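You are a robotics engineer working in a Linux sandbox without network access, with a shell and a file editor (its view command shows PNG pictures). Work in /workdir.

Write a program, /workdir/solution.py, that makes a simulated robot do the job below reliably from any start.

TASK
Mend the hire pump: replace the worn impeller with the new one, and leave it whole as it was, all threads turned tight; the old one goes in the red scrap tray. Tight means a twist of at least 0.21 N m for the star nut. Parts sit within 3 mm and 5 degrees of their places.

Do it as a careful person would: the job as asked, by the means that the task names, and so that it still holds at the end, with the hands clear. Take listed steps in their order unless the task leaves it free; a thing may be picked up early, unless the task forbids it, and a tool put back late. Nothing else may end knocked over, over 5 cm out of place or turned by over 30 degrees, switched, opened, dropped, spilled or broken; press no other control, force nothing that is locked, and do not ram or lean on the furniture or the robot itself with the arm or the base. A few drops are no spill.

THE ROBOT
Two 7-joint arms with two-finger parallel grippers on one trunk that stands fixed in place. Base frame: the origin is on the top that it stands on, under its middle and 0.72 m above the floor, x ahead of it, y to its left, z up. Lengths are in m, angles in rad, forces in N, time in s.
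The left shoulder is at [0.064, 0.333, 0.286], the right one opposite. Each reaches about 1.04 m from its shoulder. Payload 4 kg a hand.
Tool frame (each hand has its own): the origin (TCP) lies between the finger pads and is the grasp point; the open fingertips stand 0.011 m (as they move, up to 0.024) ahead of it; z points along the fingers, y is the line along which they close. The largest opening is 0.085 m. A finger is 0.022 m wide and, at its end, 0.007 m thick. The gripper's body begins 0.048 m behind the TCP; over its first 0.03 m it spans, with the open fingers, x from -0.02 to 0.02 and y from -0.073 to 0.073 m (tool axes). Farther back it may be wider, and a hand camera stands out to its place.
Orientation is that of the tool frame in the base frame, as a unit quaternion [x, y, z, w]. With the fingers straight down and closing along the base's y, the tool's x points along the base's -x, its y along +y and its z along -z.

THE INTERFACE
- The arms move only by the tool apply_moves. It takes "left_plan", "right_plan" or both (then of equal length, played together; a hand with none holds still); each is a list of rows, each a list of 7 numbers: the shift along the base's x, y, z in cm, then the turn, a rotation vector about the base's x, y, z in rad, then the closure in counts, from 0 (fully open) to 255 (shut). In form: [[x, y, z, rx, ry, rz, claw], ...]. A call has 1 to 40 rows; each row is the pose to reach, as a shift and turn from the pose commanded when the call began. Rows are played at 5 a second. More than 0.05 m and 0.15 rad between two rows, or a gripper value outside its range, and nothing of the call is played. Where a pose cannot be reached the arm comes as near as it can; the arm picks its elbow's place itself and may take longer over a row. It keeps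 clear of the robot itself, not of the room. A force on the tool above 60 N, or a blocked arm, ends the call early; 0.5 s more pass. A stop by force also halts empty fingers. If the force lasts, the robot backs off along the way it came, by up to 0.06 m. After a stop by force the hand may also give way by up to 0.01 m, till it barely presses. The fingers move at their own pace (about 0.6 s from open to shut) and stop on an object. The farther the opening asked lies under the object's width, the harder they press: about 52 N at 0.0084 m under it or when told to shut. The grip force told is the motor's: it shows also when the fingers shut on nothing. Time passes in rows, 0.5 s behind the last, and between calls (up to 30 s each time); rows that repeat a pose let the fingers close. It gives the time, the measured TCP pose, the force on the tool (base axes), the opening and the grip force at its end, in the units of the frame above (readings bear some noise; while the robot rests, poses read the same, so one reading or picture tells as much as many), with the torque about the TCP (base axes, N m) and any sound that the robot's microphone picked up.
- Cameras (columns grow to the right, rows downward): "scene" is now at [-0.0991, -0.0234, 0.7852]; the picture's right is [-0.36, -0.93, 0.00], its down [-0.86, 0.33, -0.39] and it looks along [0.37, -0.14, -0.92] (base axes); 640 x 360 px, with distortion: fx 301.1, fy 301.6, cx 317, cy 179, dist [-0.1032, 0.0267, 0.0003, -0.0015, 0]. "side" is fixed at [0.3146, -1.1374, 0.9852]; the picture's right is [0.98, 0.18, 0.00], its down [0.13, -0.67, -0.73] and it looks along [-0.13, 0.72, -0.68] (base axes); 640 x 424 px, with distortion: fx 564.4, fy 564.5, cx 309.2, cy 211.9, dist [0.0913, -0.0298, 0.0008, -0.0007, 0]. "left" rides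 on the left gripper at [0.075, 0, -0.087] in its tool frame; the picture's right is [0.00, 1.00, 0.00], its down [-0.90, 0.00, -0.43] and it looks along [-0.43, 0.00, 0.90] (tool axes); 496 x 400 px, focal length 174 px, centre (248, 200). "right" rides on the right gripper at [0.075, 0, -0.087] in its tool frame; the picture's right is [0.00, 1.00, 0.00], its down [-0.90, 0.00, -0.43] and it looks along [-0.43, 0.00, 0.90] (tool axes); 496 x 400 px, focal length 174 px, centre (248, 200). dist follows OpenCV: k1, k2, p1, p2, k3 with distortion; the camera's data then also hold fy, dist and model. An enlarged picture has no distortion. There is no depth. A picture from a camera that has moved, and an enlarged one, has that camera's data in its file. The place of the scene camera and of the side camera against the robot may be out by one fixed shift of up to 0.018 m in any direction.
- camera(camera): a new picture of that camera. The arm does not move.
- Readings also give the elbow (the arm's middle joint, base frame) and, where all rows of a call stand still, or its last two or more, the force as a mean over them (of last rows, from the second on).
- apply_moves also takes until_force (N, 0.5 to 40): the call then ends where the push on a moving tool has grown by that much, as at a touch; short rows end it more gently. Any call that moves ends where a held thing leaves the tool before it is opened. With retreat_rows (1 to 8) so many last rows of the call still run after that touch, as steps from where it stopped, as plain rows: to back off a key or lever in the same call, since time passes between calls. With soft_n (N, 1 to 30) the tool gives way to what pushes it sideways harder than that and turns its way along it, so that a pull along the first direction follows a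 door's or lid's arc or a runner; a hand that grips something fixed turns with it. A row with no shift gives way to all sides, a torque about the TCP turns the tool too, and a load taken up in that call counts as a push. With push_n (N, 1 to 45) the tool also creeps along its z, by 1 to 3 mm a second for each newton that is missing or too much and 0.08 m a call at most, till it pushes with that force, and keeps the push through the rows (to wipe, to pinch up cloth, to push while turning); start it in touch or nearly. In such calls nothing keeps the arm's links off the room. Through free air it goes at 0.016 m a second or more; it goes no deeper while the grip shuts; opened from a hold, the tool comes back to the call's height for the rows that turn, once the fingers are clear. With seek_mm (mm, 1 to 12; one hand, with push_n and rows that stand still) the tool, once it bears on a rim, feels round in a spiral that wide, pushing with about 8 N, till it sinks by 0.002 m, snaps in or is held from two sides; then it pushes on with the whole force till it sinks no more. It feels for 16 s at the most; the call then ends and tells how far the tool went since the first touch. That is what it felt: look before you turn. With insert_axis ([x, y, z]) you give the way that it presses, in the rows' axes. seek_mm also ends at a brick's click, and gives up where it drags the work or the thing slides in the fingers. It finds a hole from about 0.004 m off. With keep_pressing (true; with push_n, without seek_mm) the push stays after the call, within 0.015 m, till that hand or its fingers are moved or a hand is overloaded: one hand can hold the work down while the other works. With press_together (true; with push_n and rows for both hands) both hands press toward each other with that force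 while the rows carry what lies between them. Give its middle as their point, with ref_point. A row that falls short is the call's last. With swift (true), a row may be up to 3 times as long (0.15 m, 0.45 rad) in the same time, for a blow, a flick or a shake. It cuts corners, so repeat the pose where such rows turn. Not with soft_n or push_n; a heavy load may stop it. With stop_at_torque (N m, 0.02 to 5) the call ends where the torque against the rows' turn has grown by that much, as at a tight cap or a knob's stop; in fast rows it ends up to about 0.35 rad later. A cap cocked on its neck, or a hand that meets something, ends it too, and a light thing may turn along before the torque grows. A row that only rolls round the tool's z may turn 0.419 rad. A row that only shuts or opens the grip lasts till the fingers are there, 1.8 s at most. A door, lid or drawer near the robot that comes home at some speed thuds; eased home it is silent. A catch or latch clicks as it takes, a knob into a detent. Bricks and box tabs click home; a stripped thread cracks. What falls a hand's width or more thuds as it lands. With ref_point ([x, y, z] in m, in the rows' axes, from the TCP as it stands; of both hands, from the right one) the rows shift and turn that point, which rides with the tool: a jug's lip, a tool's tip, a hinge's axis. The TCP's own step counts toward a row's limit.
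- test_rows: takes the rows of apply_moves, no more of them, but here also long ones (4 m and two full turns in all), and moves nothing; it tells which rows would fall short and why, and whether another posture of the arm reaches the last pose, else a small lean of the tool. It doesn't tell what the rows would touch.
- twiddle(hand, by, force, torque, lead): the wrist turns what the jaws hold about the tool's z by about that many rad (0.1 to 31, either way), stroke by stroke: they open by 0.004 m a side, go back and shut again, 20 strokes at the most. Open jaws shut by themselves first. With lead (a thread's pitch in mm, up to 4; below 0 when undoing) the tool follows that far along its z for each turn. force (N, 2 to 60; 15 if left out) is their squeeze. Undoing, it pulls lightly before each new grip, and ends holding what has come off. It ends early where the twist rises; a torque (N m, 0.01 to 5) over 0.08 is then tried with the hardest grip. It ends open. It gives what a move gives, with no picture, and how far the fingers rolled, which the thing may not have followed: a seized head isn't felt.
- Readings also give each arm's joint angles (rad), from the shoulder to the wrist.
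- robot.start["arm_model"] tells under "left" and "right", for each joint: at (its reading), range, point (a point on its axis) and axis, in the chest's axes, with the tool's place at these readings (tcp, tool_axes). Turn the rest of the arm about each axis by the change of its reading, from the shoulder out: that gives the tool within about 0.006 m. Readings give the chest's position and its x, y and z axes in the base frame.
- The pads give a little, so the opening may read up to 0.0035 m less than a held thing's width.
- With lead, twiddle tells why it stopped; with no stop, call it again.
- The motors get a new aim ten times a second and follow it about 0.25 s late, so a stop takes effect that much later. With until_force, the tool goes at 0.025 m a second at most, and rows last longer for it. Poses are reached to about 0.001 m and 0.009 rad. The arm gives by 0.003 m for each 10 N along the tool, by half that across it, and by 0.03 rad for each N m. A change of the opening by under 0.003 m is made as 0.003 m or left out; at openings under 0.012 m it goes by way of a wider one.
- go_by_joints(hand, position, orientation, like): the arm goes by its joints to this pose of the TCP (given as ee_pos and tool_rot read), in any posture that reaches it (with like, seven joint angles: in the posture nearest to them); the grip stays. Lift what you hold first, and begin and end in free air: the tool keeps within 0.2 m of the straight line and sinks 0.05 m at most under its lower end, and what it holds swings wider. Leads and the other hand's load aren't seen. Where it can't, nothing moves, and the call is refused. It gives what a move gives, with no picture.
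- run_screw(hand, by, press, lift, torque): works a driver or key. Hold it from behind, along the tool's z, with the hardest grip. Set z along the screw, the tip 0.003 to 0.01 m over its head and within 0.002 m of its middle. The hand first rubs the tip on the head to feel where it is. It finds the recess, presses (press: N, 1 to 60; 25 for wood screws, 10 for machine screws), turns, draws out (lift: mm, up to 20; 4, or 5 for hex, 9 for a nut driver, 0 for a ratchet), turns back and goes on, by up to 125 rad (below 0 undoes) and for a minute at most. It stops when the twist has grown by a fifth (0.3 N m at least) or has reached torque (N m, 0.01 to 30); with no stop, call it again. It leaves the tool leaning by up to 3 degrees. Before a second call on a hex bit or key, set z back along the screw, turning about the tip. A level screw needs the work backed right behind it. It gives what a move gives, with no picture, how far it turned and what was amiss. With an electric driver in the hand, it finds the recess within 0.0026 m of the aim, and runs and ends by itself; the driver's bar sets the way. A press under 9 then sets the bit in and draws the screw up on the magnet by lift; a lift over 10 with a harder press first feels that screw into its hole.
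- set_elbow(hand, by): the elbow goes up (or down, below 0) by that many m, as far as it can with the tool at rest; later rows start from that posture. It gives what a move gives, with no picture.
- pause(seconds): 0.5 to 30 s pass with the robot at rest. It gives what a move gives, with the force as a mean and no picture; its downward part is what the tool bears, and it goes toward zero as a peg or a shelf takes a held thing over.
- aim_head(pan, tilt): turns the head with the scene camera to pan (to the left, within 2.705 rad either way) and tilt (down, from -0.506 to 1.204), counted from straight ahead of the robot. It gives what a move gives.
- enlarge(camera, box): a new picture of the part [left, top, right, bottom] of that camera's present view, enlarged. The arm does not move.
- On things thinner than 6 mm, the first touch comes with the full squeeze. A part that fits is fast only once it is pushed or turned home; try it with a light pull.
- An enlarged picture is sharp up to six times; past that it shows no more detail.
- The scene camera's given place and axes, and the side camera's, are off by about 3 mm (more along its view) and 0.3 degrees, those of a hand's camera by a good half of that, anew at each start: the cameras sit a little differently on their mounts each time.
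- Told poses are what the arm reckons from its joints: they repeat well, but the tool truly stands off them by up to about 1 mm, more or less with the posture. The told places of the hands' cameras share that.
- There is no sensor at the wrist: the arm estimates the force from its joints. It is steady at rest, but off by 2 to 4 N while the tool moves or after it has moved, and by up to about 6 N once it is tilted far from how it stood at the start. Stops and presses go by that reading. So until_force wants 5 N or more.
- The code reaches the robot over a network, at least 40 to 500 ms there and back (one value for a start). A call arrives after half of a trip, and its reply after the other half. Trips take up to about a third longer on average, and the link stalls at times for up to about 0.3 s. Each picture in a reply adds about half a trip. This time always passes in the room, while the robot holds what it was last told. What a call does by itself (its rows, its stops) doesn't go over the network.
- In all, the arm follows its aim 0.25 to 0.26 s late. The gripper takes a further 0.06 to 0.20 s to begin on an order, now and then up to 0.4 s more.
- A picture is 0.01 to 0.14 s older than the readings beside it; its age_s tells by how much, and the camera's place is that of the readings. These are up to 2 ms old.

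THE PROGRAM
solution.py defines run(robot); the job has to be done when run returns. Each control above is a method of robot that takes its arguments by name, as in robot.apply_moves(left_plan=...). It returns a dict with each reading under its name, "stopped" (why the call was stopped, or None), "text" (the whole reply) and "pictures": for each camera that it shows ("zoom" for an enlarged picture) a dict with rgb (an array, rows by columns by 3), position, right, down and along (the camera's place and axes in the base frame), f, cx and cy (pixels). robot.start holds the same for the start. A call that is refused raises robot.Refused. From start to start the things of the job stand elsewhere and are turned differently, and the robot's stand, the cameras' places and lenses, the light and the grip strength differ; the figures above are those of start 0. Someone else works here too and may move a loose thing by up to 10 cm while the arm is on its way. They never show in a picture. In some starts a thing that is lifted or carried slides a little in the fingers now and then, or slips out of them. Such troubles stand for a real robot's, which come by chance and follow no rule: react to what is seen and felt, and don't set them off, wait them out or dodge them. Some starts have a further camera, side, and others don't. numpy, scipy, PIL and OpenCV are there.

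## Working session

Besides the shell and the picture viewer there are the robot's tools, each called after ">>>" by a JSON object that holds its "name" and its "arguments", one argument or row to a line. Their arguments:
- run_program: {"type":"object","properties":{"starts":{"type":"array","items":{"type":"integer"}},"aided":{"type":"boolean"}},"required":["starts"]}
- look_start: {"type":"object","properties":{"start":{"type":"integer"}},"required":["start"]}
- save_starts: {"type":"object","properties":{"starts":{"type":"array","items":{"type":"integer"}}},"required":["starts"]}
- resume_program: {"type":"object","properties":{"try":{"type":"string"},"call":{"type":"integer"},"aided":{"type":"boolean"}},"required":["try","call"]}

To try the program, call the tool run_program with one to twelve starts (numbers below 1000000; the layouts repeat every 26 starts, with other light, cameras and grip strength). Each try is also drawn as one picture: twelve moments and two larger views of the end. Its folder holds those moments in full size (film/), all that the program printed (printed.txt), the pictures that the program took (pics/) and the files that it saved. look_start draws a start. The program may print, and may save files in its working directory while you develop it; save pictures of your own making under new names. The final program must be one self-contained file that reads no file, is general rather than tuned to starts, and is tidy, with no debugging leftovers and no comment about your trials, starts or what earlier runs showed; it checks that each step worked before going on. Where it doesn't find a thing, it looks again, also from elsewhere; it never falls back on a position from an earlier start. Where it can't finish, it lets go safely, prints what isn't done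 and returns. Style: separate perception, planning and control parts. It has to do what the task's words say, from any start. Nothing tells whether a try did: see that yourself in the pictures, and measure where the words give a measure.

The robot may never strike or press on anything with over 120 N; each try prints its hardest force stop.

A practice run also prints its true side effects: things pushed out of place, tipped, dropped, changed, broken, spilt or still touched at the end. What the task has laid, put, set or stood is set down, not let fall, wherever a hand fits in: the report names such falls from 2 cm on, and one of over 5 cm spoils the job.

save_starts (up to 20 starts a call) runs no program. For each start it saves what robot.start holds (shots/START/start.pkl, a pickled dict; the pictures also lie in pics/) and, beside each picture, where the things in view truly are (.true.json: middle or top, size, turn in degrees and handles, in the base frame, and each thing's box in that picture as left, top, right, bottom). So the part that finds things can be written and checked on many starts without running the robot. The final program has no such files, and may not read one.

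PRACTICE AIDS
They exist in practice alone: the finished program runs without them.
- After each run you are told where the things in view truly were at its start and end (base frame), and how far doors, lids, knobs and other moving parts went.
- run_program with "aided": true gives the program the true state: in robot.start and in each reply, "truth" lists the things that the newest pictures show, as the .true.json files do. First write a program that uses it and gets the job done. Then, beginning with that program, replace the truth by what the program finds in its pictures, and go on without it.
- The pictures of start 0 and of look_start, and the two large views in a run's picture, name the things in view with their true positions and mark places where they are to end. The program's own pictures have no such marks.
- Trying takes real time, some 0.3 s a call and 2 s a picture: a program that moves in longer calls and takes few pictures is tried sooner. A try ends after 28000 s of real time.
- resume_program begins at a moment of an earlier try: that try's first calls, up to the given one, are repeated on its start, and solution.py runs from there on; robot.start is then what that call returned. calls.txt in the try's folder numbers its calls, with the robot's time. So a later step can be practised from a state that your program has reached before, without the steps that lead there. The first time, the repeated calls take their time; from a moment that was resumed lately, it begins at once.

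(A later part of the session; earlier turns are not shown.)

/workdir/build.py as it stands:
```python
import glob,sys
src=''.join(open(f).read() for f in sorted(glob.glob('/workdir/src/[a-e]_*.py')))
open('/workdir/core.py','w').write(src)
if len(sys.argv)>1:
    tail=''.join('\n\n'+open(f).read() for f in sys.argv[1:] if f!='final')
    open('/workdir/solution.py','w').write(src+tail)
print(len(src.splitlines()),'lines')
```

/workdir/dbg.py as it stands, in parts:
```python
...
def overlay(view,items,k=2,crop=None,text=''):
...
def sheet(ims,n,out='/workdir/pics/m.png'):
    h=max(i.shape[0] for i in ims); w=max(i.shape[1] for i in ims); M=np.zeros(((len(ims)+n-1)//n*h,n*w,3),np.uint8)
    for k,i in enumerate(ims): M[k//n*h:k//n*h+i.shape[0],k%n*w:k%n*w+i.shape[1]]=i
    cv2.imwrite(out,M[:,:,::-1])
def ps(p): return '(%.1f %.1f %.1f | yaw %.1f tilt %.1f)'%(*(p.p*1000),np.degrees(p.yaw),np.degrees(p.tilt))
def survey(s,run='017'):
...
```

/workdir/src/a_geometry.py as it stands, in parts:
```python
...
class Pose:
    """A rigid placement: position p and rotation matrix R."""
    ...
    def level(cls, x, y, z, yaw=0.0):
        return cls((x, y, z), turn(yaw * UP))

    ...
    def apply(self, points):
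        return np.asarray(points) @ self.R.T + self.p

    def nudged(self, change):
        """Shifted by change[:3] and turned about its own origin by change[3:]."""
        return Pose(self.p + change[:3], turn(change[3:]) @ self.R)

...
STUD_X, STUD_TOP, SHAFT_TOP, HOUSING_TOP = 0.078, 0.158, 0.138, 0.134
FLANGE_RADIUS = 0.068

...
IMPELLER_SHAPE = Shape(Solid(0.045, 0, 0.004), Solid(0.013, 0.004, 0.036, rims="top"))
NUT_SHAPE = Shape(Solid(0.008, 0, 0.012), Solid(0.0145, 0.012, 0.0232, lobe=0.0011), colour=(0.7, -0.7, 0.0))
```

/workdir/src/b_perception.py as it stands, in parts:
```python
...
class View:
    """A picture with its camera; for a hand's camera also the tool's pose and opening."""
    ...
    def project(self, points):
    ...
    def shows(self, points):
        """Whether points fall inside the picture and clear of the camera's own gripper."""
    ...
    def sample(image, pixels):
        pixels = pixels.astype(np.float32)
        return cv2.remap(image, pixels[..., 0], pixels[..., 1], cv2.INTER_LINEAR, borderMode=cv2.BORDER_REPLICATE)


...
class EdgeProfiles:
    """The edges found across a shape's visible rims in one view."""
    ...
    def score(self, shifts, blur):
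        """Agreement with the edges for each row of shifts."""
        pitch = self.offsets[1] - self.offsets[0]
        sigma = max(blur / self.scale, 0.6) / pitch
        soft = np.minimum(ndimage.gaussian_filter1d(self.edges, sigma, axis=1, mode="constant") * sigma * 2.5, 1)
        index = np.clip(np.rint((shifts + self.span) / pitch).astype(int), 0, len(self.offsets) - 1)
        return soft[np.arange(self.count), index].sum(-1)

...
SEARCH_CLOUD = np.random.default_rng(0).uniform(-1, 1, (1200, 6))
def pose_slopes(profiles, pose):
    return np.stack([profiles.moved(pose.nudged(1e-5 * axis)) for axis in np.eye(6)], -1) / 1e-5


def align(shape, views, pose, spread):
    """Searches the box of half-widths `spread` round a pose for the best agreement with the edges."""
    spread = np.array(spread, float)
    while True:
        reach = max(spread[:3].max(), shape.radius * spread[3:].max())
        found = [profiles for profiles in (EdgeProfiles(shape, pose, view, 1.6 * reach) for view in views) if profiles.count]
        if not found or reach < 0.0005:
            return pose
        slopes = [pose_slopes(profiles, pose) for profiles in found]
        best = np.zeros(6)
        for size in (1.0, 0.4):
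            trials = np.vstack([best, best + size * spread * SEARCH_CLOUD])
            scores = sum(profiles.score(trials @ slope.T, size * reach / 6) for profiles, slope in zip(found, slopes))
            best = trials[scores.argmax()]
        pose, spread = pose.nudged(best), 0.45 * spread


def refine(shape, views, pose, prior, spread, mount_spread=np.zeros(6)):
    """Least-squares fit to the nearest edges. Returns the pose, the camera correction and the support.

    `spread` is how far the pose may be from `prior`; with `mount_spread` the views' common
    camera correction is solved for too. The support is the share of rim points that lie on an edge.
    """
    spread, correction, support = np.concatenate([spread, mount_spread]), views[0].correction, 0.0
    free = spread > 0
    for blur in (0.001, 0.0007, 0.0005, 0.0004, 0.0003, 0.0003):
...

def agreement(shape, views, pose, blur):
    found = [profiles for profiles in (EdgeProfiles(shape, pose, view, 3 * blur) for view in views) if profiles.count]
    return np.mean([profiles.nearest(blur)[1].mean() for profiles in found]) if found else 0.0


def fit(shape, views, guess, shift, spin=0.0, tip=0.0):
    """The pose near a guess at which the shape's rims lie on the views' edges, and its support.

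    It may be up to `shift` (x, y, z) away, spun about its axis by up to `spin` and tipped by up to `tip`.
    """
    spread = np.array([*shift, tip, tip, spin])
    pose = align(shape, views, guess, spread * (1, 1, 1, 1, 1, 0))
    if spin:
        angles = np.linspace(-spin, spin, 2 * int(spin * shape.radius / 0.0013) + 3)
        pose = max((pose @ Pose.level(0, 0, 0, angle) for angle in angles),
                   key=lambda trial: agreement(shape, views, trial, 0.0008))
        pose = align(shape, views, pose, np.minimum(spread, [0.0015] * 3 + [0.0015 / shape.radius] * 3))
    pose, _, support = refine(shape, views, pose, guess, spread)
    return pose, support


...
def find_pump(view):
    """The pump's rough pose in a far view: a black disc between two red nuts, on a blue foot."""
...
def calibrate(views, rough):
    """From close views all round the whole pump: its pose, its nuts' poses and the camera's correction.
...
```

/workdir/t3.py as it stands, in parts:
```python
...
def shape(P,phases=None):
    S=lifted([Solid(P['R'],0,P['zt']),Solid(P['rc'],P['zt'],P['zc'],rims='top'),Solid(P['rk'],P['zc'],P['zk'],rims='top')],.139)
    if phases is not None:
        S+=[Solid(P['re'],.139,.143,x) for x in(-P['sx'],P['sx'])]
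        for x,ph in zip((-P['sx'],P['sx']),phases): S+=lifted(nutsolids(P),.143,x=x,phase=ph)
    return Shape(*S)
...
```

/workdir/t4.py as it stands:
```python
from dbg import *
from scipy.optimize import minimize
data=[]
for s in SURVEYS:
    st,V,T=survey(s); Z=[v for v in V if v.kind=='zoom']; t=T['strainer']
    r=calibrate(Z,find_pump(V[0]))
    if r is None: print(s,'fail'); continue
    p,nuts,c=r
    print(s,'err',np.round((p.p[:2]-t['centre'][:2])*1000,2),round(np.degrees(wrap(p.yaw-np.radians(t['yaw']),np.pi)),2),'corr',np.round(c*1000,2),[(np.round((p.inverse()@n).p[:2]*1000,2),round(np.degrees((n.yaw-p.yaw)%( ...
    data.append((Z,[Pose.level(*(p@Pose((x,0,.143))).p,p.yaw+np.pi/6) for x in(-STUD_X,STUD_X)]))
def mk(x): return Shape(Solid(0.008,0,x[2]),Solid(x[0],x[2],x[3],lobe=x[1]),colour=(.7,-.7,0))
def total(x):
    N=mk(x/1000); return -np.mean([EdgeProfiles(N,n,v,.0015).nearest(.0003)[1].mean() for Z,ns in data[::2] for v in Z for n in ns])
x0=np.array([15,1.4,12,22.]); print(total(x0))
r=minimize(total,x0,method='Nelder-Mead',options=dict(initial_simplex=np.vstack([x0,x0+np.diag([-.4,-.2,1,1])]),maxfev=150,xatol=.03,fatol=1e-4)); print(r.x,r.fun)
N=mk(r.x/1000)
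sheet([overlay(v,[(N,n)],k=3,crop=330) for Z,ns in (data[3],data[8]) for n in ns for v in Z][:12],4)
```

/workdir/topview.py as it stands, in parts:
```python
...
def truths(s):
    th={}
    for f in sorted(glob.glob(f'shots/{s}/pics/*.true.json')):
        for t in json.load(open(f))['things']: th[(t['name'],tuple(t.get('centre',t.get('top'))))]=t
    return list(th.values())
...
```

```bash
cd /workdir; cat > t5.py <<'E'
from dbg import *
ims=[]
f0=core.fit
def f1(shape,views,g,*a,**k):
    p,s=f0(shape,views,g,*a,**k); print('   ',len(views),ps(g),'->',ps(p),round(s,2))
    if shape is NUT_SHAPE and s<0.5: ims.extend(overlay(v,[(shape,p),(shape,g,(0,0,255))],k=2,crop=280) for v in views)
    return p,s
core.fit=f1
for s in (2,3,4,12):
    st,V,T=survey(s); Z=[v for v in V if v.kind=='zoom']; print(s,T['strainer']['centre'])
    r=calibrate(Z,find_pump(V[0]))
sheet(ims,4)
E
python3 t5.py
```

```text
2 [0.19, -0.2, 0.163]
    1 (189.0 -197.0 0.0 | yaw 89.4 tilt 0.0) -> (186.7 -199.5 0.9 | yaw 89.4 tilt 0.0) 0.75
    1 (189.0 -197.0 0.0 | yaw 89.4 tilt 0.0) -> (189.0 -203.9 0.9 | yaw 89.4 tilt 0.0) 0.76
    1 (189.0 -197.0 0.0 | yaw 89.4 tilt 0.0) -> (193.3 -202.4 0.7 | yaw 89.4 tilt 0.0) 0.8
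    1 (189.0 -197.0 0.0 | yaw 89.4 tilt 0.0) -> (192.7 -197.4 1.0 | yaw 89.4 tilt 0.0) 0.76
    4 (189.4 -278.3 143.0 | yaw 89.4 tilt 0.0) -> (188.9 -277.9 143.0 | yaw 104.2 tilt 0.0) 0.22
    4 (191.1 -122.3 143.0 | yaw 89.4 tilt 0.0) -> (190.1 -122.3 143.0 | yaw 120.0 tilt 0.0) 0.76
3 [0.382, 0.028, 0.163]
    1 (381.0 34.0 0.0 | yaw 135.2 tilt 0.0) -> (382.6 29.5 0.1 | yaw 135.2 tilt 0.0) 0.79
    1 (381.0 34.0 0.0 | yaw 135.2 tilt 0.0) -> (381.1 30.2 0.0 | yaw 135.2 tilt 0.0) 0.75
    1 (381.0 34.0 0.0 | yaw 135.2 tilt 0.0) -> (380.1 28.7 0.1 | yaw 135.2 tilt 0.0) 0.76
    1 (381.0 34.0 0.0 | yaw 135.2 tilt 0.0) -> (381.3 27.6 0.2 | yaw 135.2 tilt 0.0) 0.74
    4 (436.8 -26.1 143.0 | yaw 135.2 tilt 0.0) -> (434.7 -26.4 143.0 | yaw 143.3 tilt 0.0) 0.21
    4 (326.1 83.8 143.0 | yaw 135.2 tilt 0.0) -> (328.1 84.1 143.0 | yaw 145.4 tilt 0.0) 0.24
4 [0.19, -0.2, 0.163]
    1 (189.0 -203.0 0.0 | yaw 89.4 tilt 0.0) -> (188.4 -200.1 -3.1 | yaw 89.4 tilt 0.0) 0.68
    1 (189.0 -203.0 0.0 | yaw 89.4 tilt 0.0) -> (190.2 -201.4 -3.1 | yaw 89.4 tilt 0.0) 0.67
    1 (189.0 -203.0 0.0 | yaw 89.4 tilt 0.0) -> (191.8 -199.7 -2.6 | yaw 89.4 tilt 0.0) 0.68
    1 (189.0 -203.0 0.0 | yaw 89.4 tilt 0.0) -> (190.7 -198.2 -2.6 | yaw 89.4 tilt 0.0) 0.65
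    4 (189.3 -277.7 143.0 | yaw 89.4 tilt 0.0) -> (188.9 -276.0 143.0 | yaw 87.7 tilt 0.0) 0.18
    4 (190.9 -121.7 143.0 | yaw 89.4 tilt 0.0) -> (191.7 -123.2 143.0 | yaw 97.3 tilt 0.0) 0.19
12 [0.19, 0.0, 0.163]
    1 (195.0 10.0 0.0 | yaw 89.4 tilt 0.0) -> (190.0 2.6 -2.1 | yaw 89.4 tilt 0.0) 0.68
    1 (195.0 10.0 0.0 | yaw 89.4 tilt 0.0) -> (187.4 1.9 -2.1 | yaw 89.4 tilt 0.0) 0.72
    1 (195.0 10.0 0.0 | yaw 89.4 tilt 0.0) -> (188.1 -0.6 -2.2 | yaw 89.4 tilt 0.0) 0.65
    1 (195.0 10.0 0.0 | yaw 89.4 tilt 0.0) -> (190.5 -0.9 -1.8 | yaw 89.4 tilt 0.0) 0.69
    4 (188.4 -77.2 143.0 | yaw 89.4 tilt 0.0) -> (187.4 -76.6 143.0 | yaw 82.3 tilt 0.0) 0.19
    4 (190.1 78.8 143.0 | yaw 89.4 tilt 0.0) -> (189.4 78.8 143.0 | yaw 120.0 tilt 0.0) 0.77
```

View /workdir/pics/m.png

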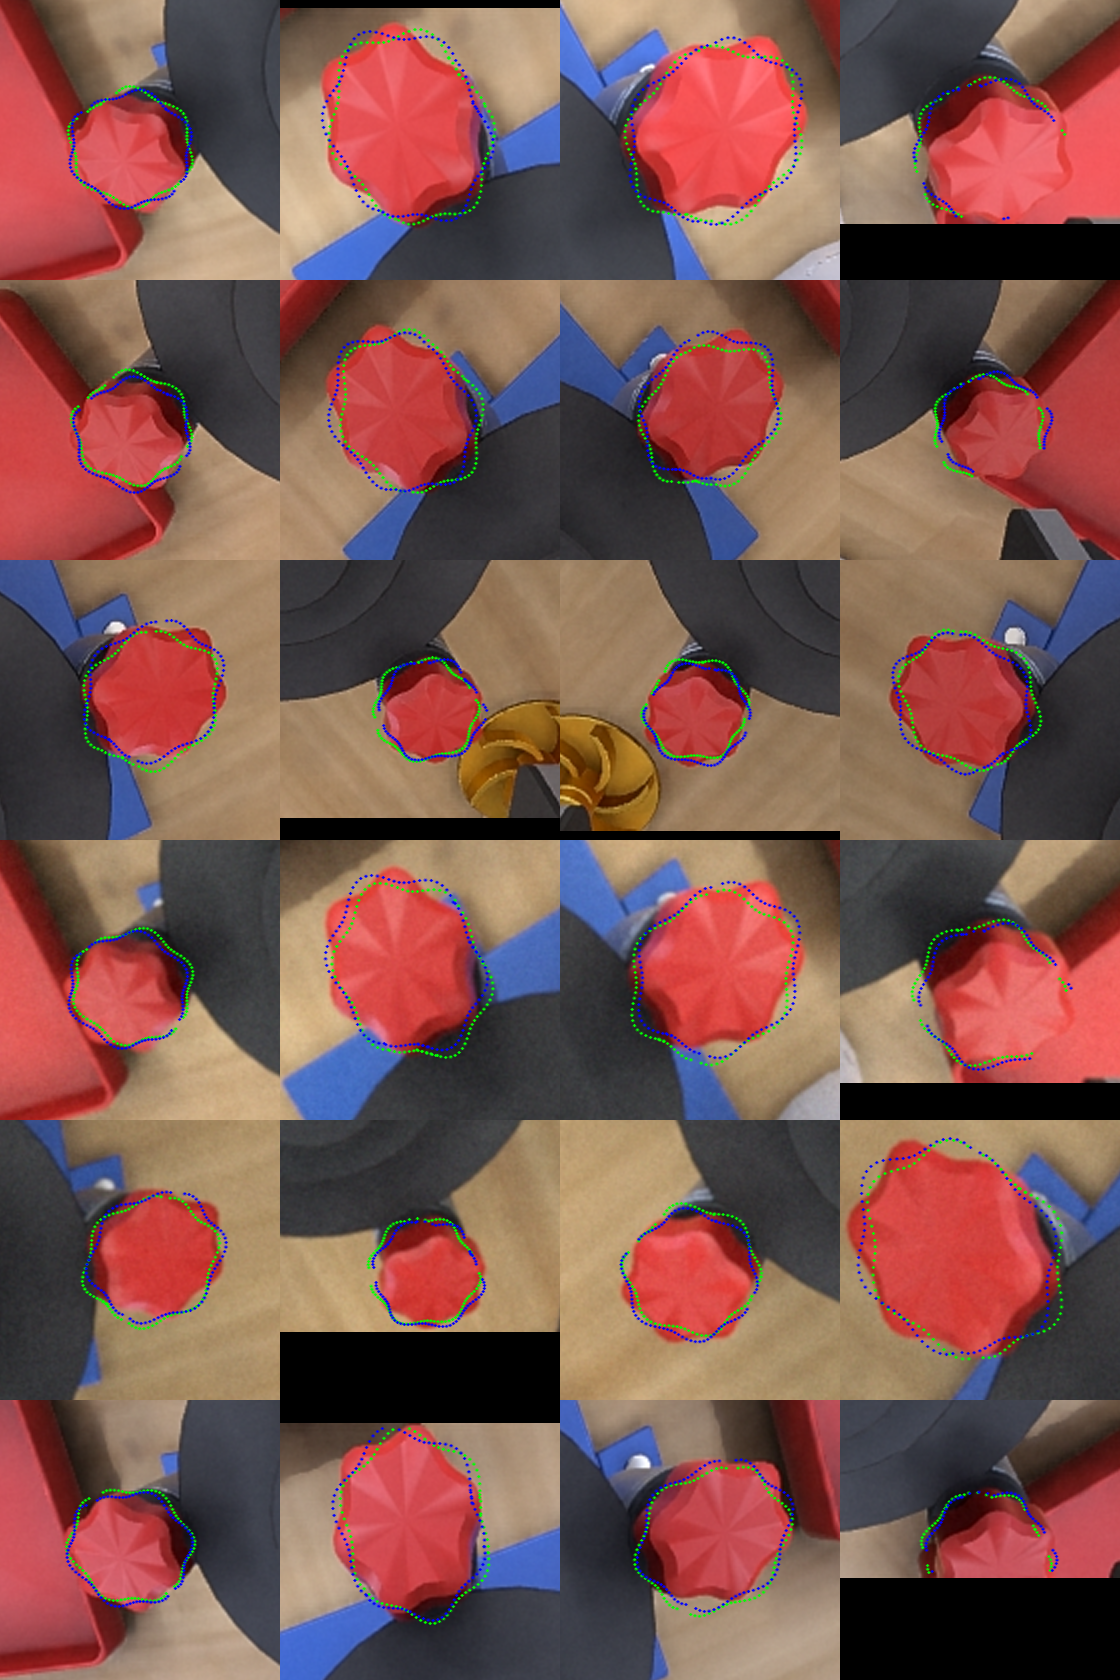

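```bash
cd /workdir; python3 - <<'E'
s=open('src/b_perception.py').read()
a=s.index('def align(shape'); b=s.index('def refine(')
s=s[:a]+'''def search(shape, views, pose, spread, trials=1200):
    """The pose in a box of half-widths `spread` that agrees best with the edges, and that agreement."""
    reach = max(spread[:3].max(), shape.radius * spread[3:].max())
    found = [profiles for profiles in (EdgeProfiles(shape, pose, view, 1.6 * reach) for view in views) if profiles.count]
    if not found:
        return pose, 0.0
    slopes = [pose_slopes(profiles, pose) for profiles in found]
    best = np.zeros(6)
    for size in (1.0, 0.4):
        changes = np.vstack([best, best + size * spread * SEARCH_CLOUD[:trials]])
        scores = sum(profiles.score(changes @ slope.T, max(size * reach / 6, 0.0003))
                     for profiles, slope in zip(found, slopes))
        best = changes[scores.argmax()]
    return pose.nudged(best), scores.max() / sum(profiles.count for profiles in found)


def align(shape, views, pose, spread):
    while max(spread[:3].max(), shape.radius * spread[3:].max()) > 0.0007:
        pose, spread = search(shape, views, pose, spread)[0], 0.45 * spread
    return pose


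'''+s[b:]
a=s.index('def agreement('); b=s.index('def fit(')
s=s[:a]+s[b:]
s=s.replace('''        angles = np.linspace(-spin, spin, 2 * int(spin * shape.radius / 0.0013) + 3)
        pose = max((pose @ Pose.level(0, 0, 0, angle) for angle in angles),
                   key=lambda trial: agreement(shape, views, trial, 0.0008))
        pose = align(shape, views, pose, np.minimum(spread, [0.0015] * 3 + [0.0015 / shape.radius] * 3))
''','''        step = min(0.005 / shape.radius, 0.13)
        near = np.minimum(spread, (0.003, 0.003, 0.003, 0, 0, 0.7 * step))
        angles = np.linspace(-spin, spin, 2 * int(spin / step) + 3)
        pose, _ = max((search(shape, views, pose @ Pose.level(0, 0, 0, angle), near, 400) for angle in angles),
                      key=lambda result: result[1])
        pose = align(shape, views, pose, np.minimum(spread, [0.0015] * 3 + [0.0015 / shape.radius] * 3))
''')
open('src/b_perception.py','w').write(s)
E
python3 build.py; time python3 t4.py
```

```text
615 lines
0 err [-0.41 -0.21] 0.17 corr [-0.22 -0.21 -2.76 -6.31  1.55  0.91] [(array([-78.23,  -0.09]), 30), (array([78.  , -0.09]), 30)]
1 err [-0.04 -0.66] -0.2 corr [ 1.95  1.49 -1.42 -4.58 -0.88 -0.53] [(array([-78.27,   0.02]), 30), (array([77.96,  0.02]), 30)]
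2 err [ 0.23 -0.34] 0.1 corr [ 0.74  2.48  2.26 -2.5  -2.03 -0.6 ] [(array([-78.21,   0.04]), 30), (array([78.03,  0.04]), 30)]
3 err [-0.58  0.89] 0.05 corr [ 0.16 -1.82 -0.61 -2.9  -1.44 -0.71] [(array([-78.19,  -0.08]), 30), (array([78.09, -0.08]), 30)]
4 err [0.1  0.29] -0.04 corr [ 0.3   1.51 -2.13 -4.86  2.31  0.93] [(array([-78.33,  -0.11]), 30), (array([78.02, -0.11]), 30)]
5 err [-0.   0.3] 0.06 corr [ 0.59 -0.98 -3.68 -1.79 -2.37 -0.89] [(array([-78.23,  -0.1 ]), 30), (array([78.06, -0.1 ]), 30)]
6 err [-0.13  0.17] 0.19 corr [ 0.21 -0.74 -0.71 -6.1  -3.2  -1.51] [(array([-78.27,   0.  ]), 30), (array([78.01,  0.  ]), 30)]
7 err [-1.   -0.07] 0.09 corr [-1.68  1.37 -0.86 -5.98  0.32  0.66] [(array([-78.31,  -0.17]), 30), (array([78.03, -0.17]), 30)]
8 err [-0.28  0.27] 0.15 corr [ 0.98 -0.52  1.31 -1.66 -1.85 -0.85] [(array([-78.35,  -0.01]), 30), (array([77.97, -0.01]), 30)]
9 err [-0.04 -0.08] 0.3 corr [-0.82 -0.76 -1.69 -4.95 -0.75 -0.49] [(array([-78.07,   0.09]), 30), (array([78.18,  0.09]), 30)]
10 err [ 1.46 -0.16] 0.06 corr [-0.22 -1.01 -2.72 -7.25 -0.91 -0.47] [(array([-78.03,  -0.  ]), 30), (array([78.27, -0.  ]), 30)]
12 err [-0.74  0.77] -0.04 corr [-2.57 -0.49 -2.17 -4.16  2.51  2.09] [(array([-78.38,  -0.13]), 29), (array([78.  , -0.13]), 30)]
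-0.46406377013072736
[14.4518  1.1225 11.8055 23.3369] -0.6483737298041866
real	0m19.225s
user	0m26.699s
sys	0m0.196s
```

```bash
cd /workdir; sed -i 's/^FLANGE_RADIUS = 0.068/FLANGE_RADIUS = 0.0678/; s/Solid(0.0145, 0.012, 0.0232, lobe=0.0011)/Solid(0.0145, 0.0118, 0.0233, lobe=0.0011)/' src/a_geometry.py; sed -i 's/^MOUNT_SPREAD = .*/MOUNT_SPREAD = np.array([0.0015, 0.0015, 0.002, 0.0008, 0.0008, 0.0008])/' src/b_perception.py; python3 build.py; cat > t6.py <<'E'
from dbg import *
from topview import truths
R={}
for s in range(26):
    d=pickle.load(open(f'shots/{s}/start.pkl','rb')); T={t['name']:t for t in truths(s)}; t=T['strainer']; pump=Pose.level(*t['centre'][:2],0,np.radians(t['yaw']))
    for c in('scene','left','right'):
        v=View(d['pictures'][c])
        def stat(name,P,ok=lambda x:np.ones(len(x),bool)):
            P=P[v.shows(P)]
            if len(P)<20: return
            x=v.sample(v.tone,v.project(P[None]))[0]; x=x[ok(x)]
            if len(x)<10: return
            m=np.median(x,0); R.setdefault(name,[]).append([np.log(m[0]/m[1]),np.log(m[1]/m[2]),m[1]])
        g=np.random.rand(400,3)
        stat('wood',pump.apply(g*[.2,.1,0]+[.12,-.15,0]),lambda x:(x[:,0]>1.1*x[:,2])&(x[:,1]<1.3*x[:,2]))
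        stat('floor',pump.apply(g*[.4,.15,0]+[-.2,-.36,0]),lambda x:x[:,1]>1.25*x[:,2])
        if c=='scene':
            stat('black',pump.apply(g*[.04,.04,0]+[-.02,-.02,.17]))
            if 'new impeller' in T: stat('brass',g*[.04,.04,0]+T['new impeller']['centre']-np.array([.02,.02,0]))
            if 'scrap' in T: stat('tray',g*[.04,.04,0]+T['scrap']['top']-np.array([.02,.02,0]),lambda x:x[:,0]>1.15*x[:,1])
            stat('white',g*[.02,.02,.1]+[.05,.32,.1])
for k,x in R.items(): print(k,len(x),'\n',np.percentile(x,[0,10,50,90,100],axis=0).T)
E
python3 t6.py
```

```text
615 lines
wood 70 
 [[0.0505 0.0735 0.0958 0.116  0.1353]
 [0.0763 0.1039 0.1286 0.1606 0.1833]
 [0.6593 0.7088 0.7667 0.8384 0.86  ]]
floor 68 
 [[0.0377 0.0584 0.0828 0.1035 0.1227]
 [0.3364 0.401  0.5693 0.6727 0.7248]
 [0.7237 0.7498 0.8037 0.8753 0.9471]]
black 26 
 [[-0.0428 -0.0302 -0.0016  0.0169  0.0306]
 [-0.0915 -0.0742 -0.049  -0.0289 -0.0062]
 [ 0.4077  0.4152  0.4695  0.5151  0.5415]]
brass 26 
 [[0.1064 0.1332 0.1808 0.2003 0.2297]
 [0.3587 0.5417 0.6036 0.7168 0.7728]
 [0.5001 0.5424 0.6116 0.7425 0.7719]]
tray 25 
 [[ 0.334   0.4218  0.5157  0.5695  0.587 ]
 [-0.0609 -0.04   -0.0216  0.001   0.0248]
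 [ 0.4832  0.4941  0.531   0.5921  0.6426]]
white 26 
 [[-0.0195 -0.0005  0.0211  0.0414  0.0544]
 [-0.0472 -0.031  -0.0058  0.0159  0.0403]
 [ 0.7057  0.7176  0.7643  0.8438  0.8848]]
```

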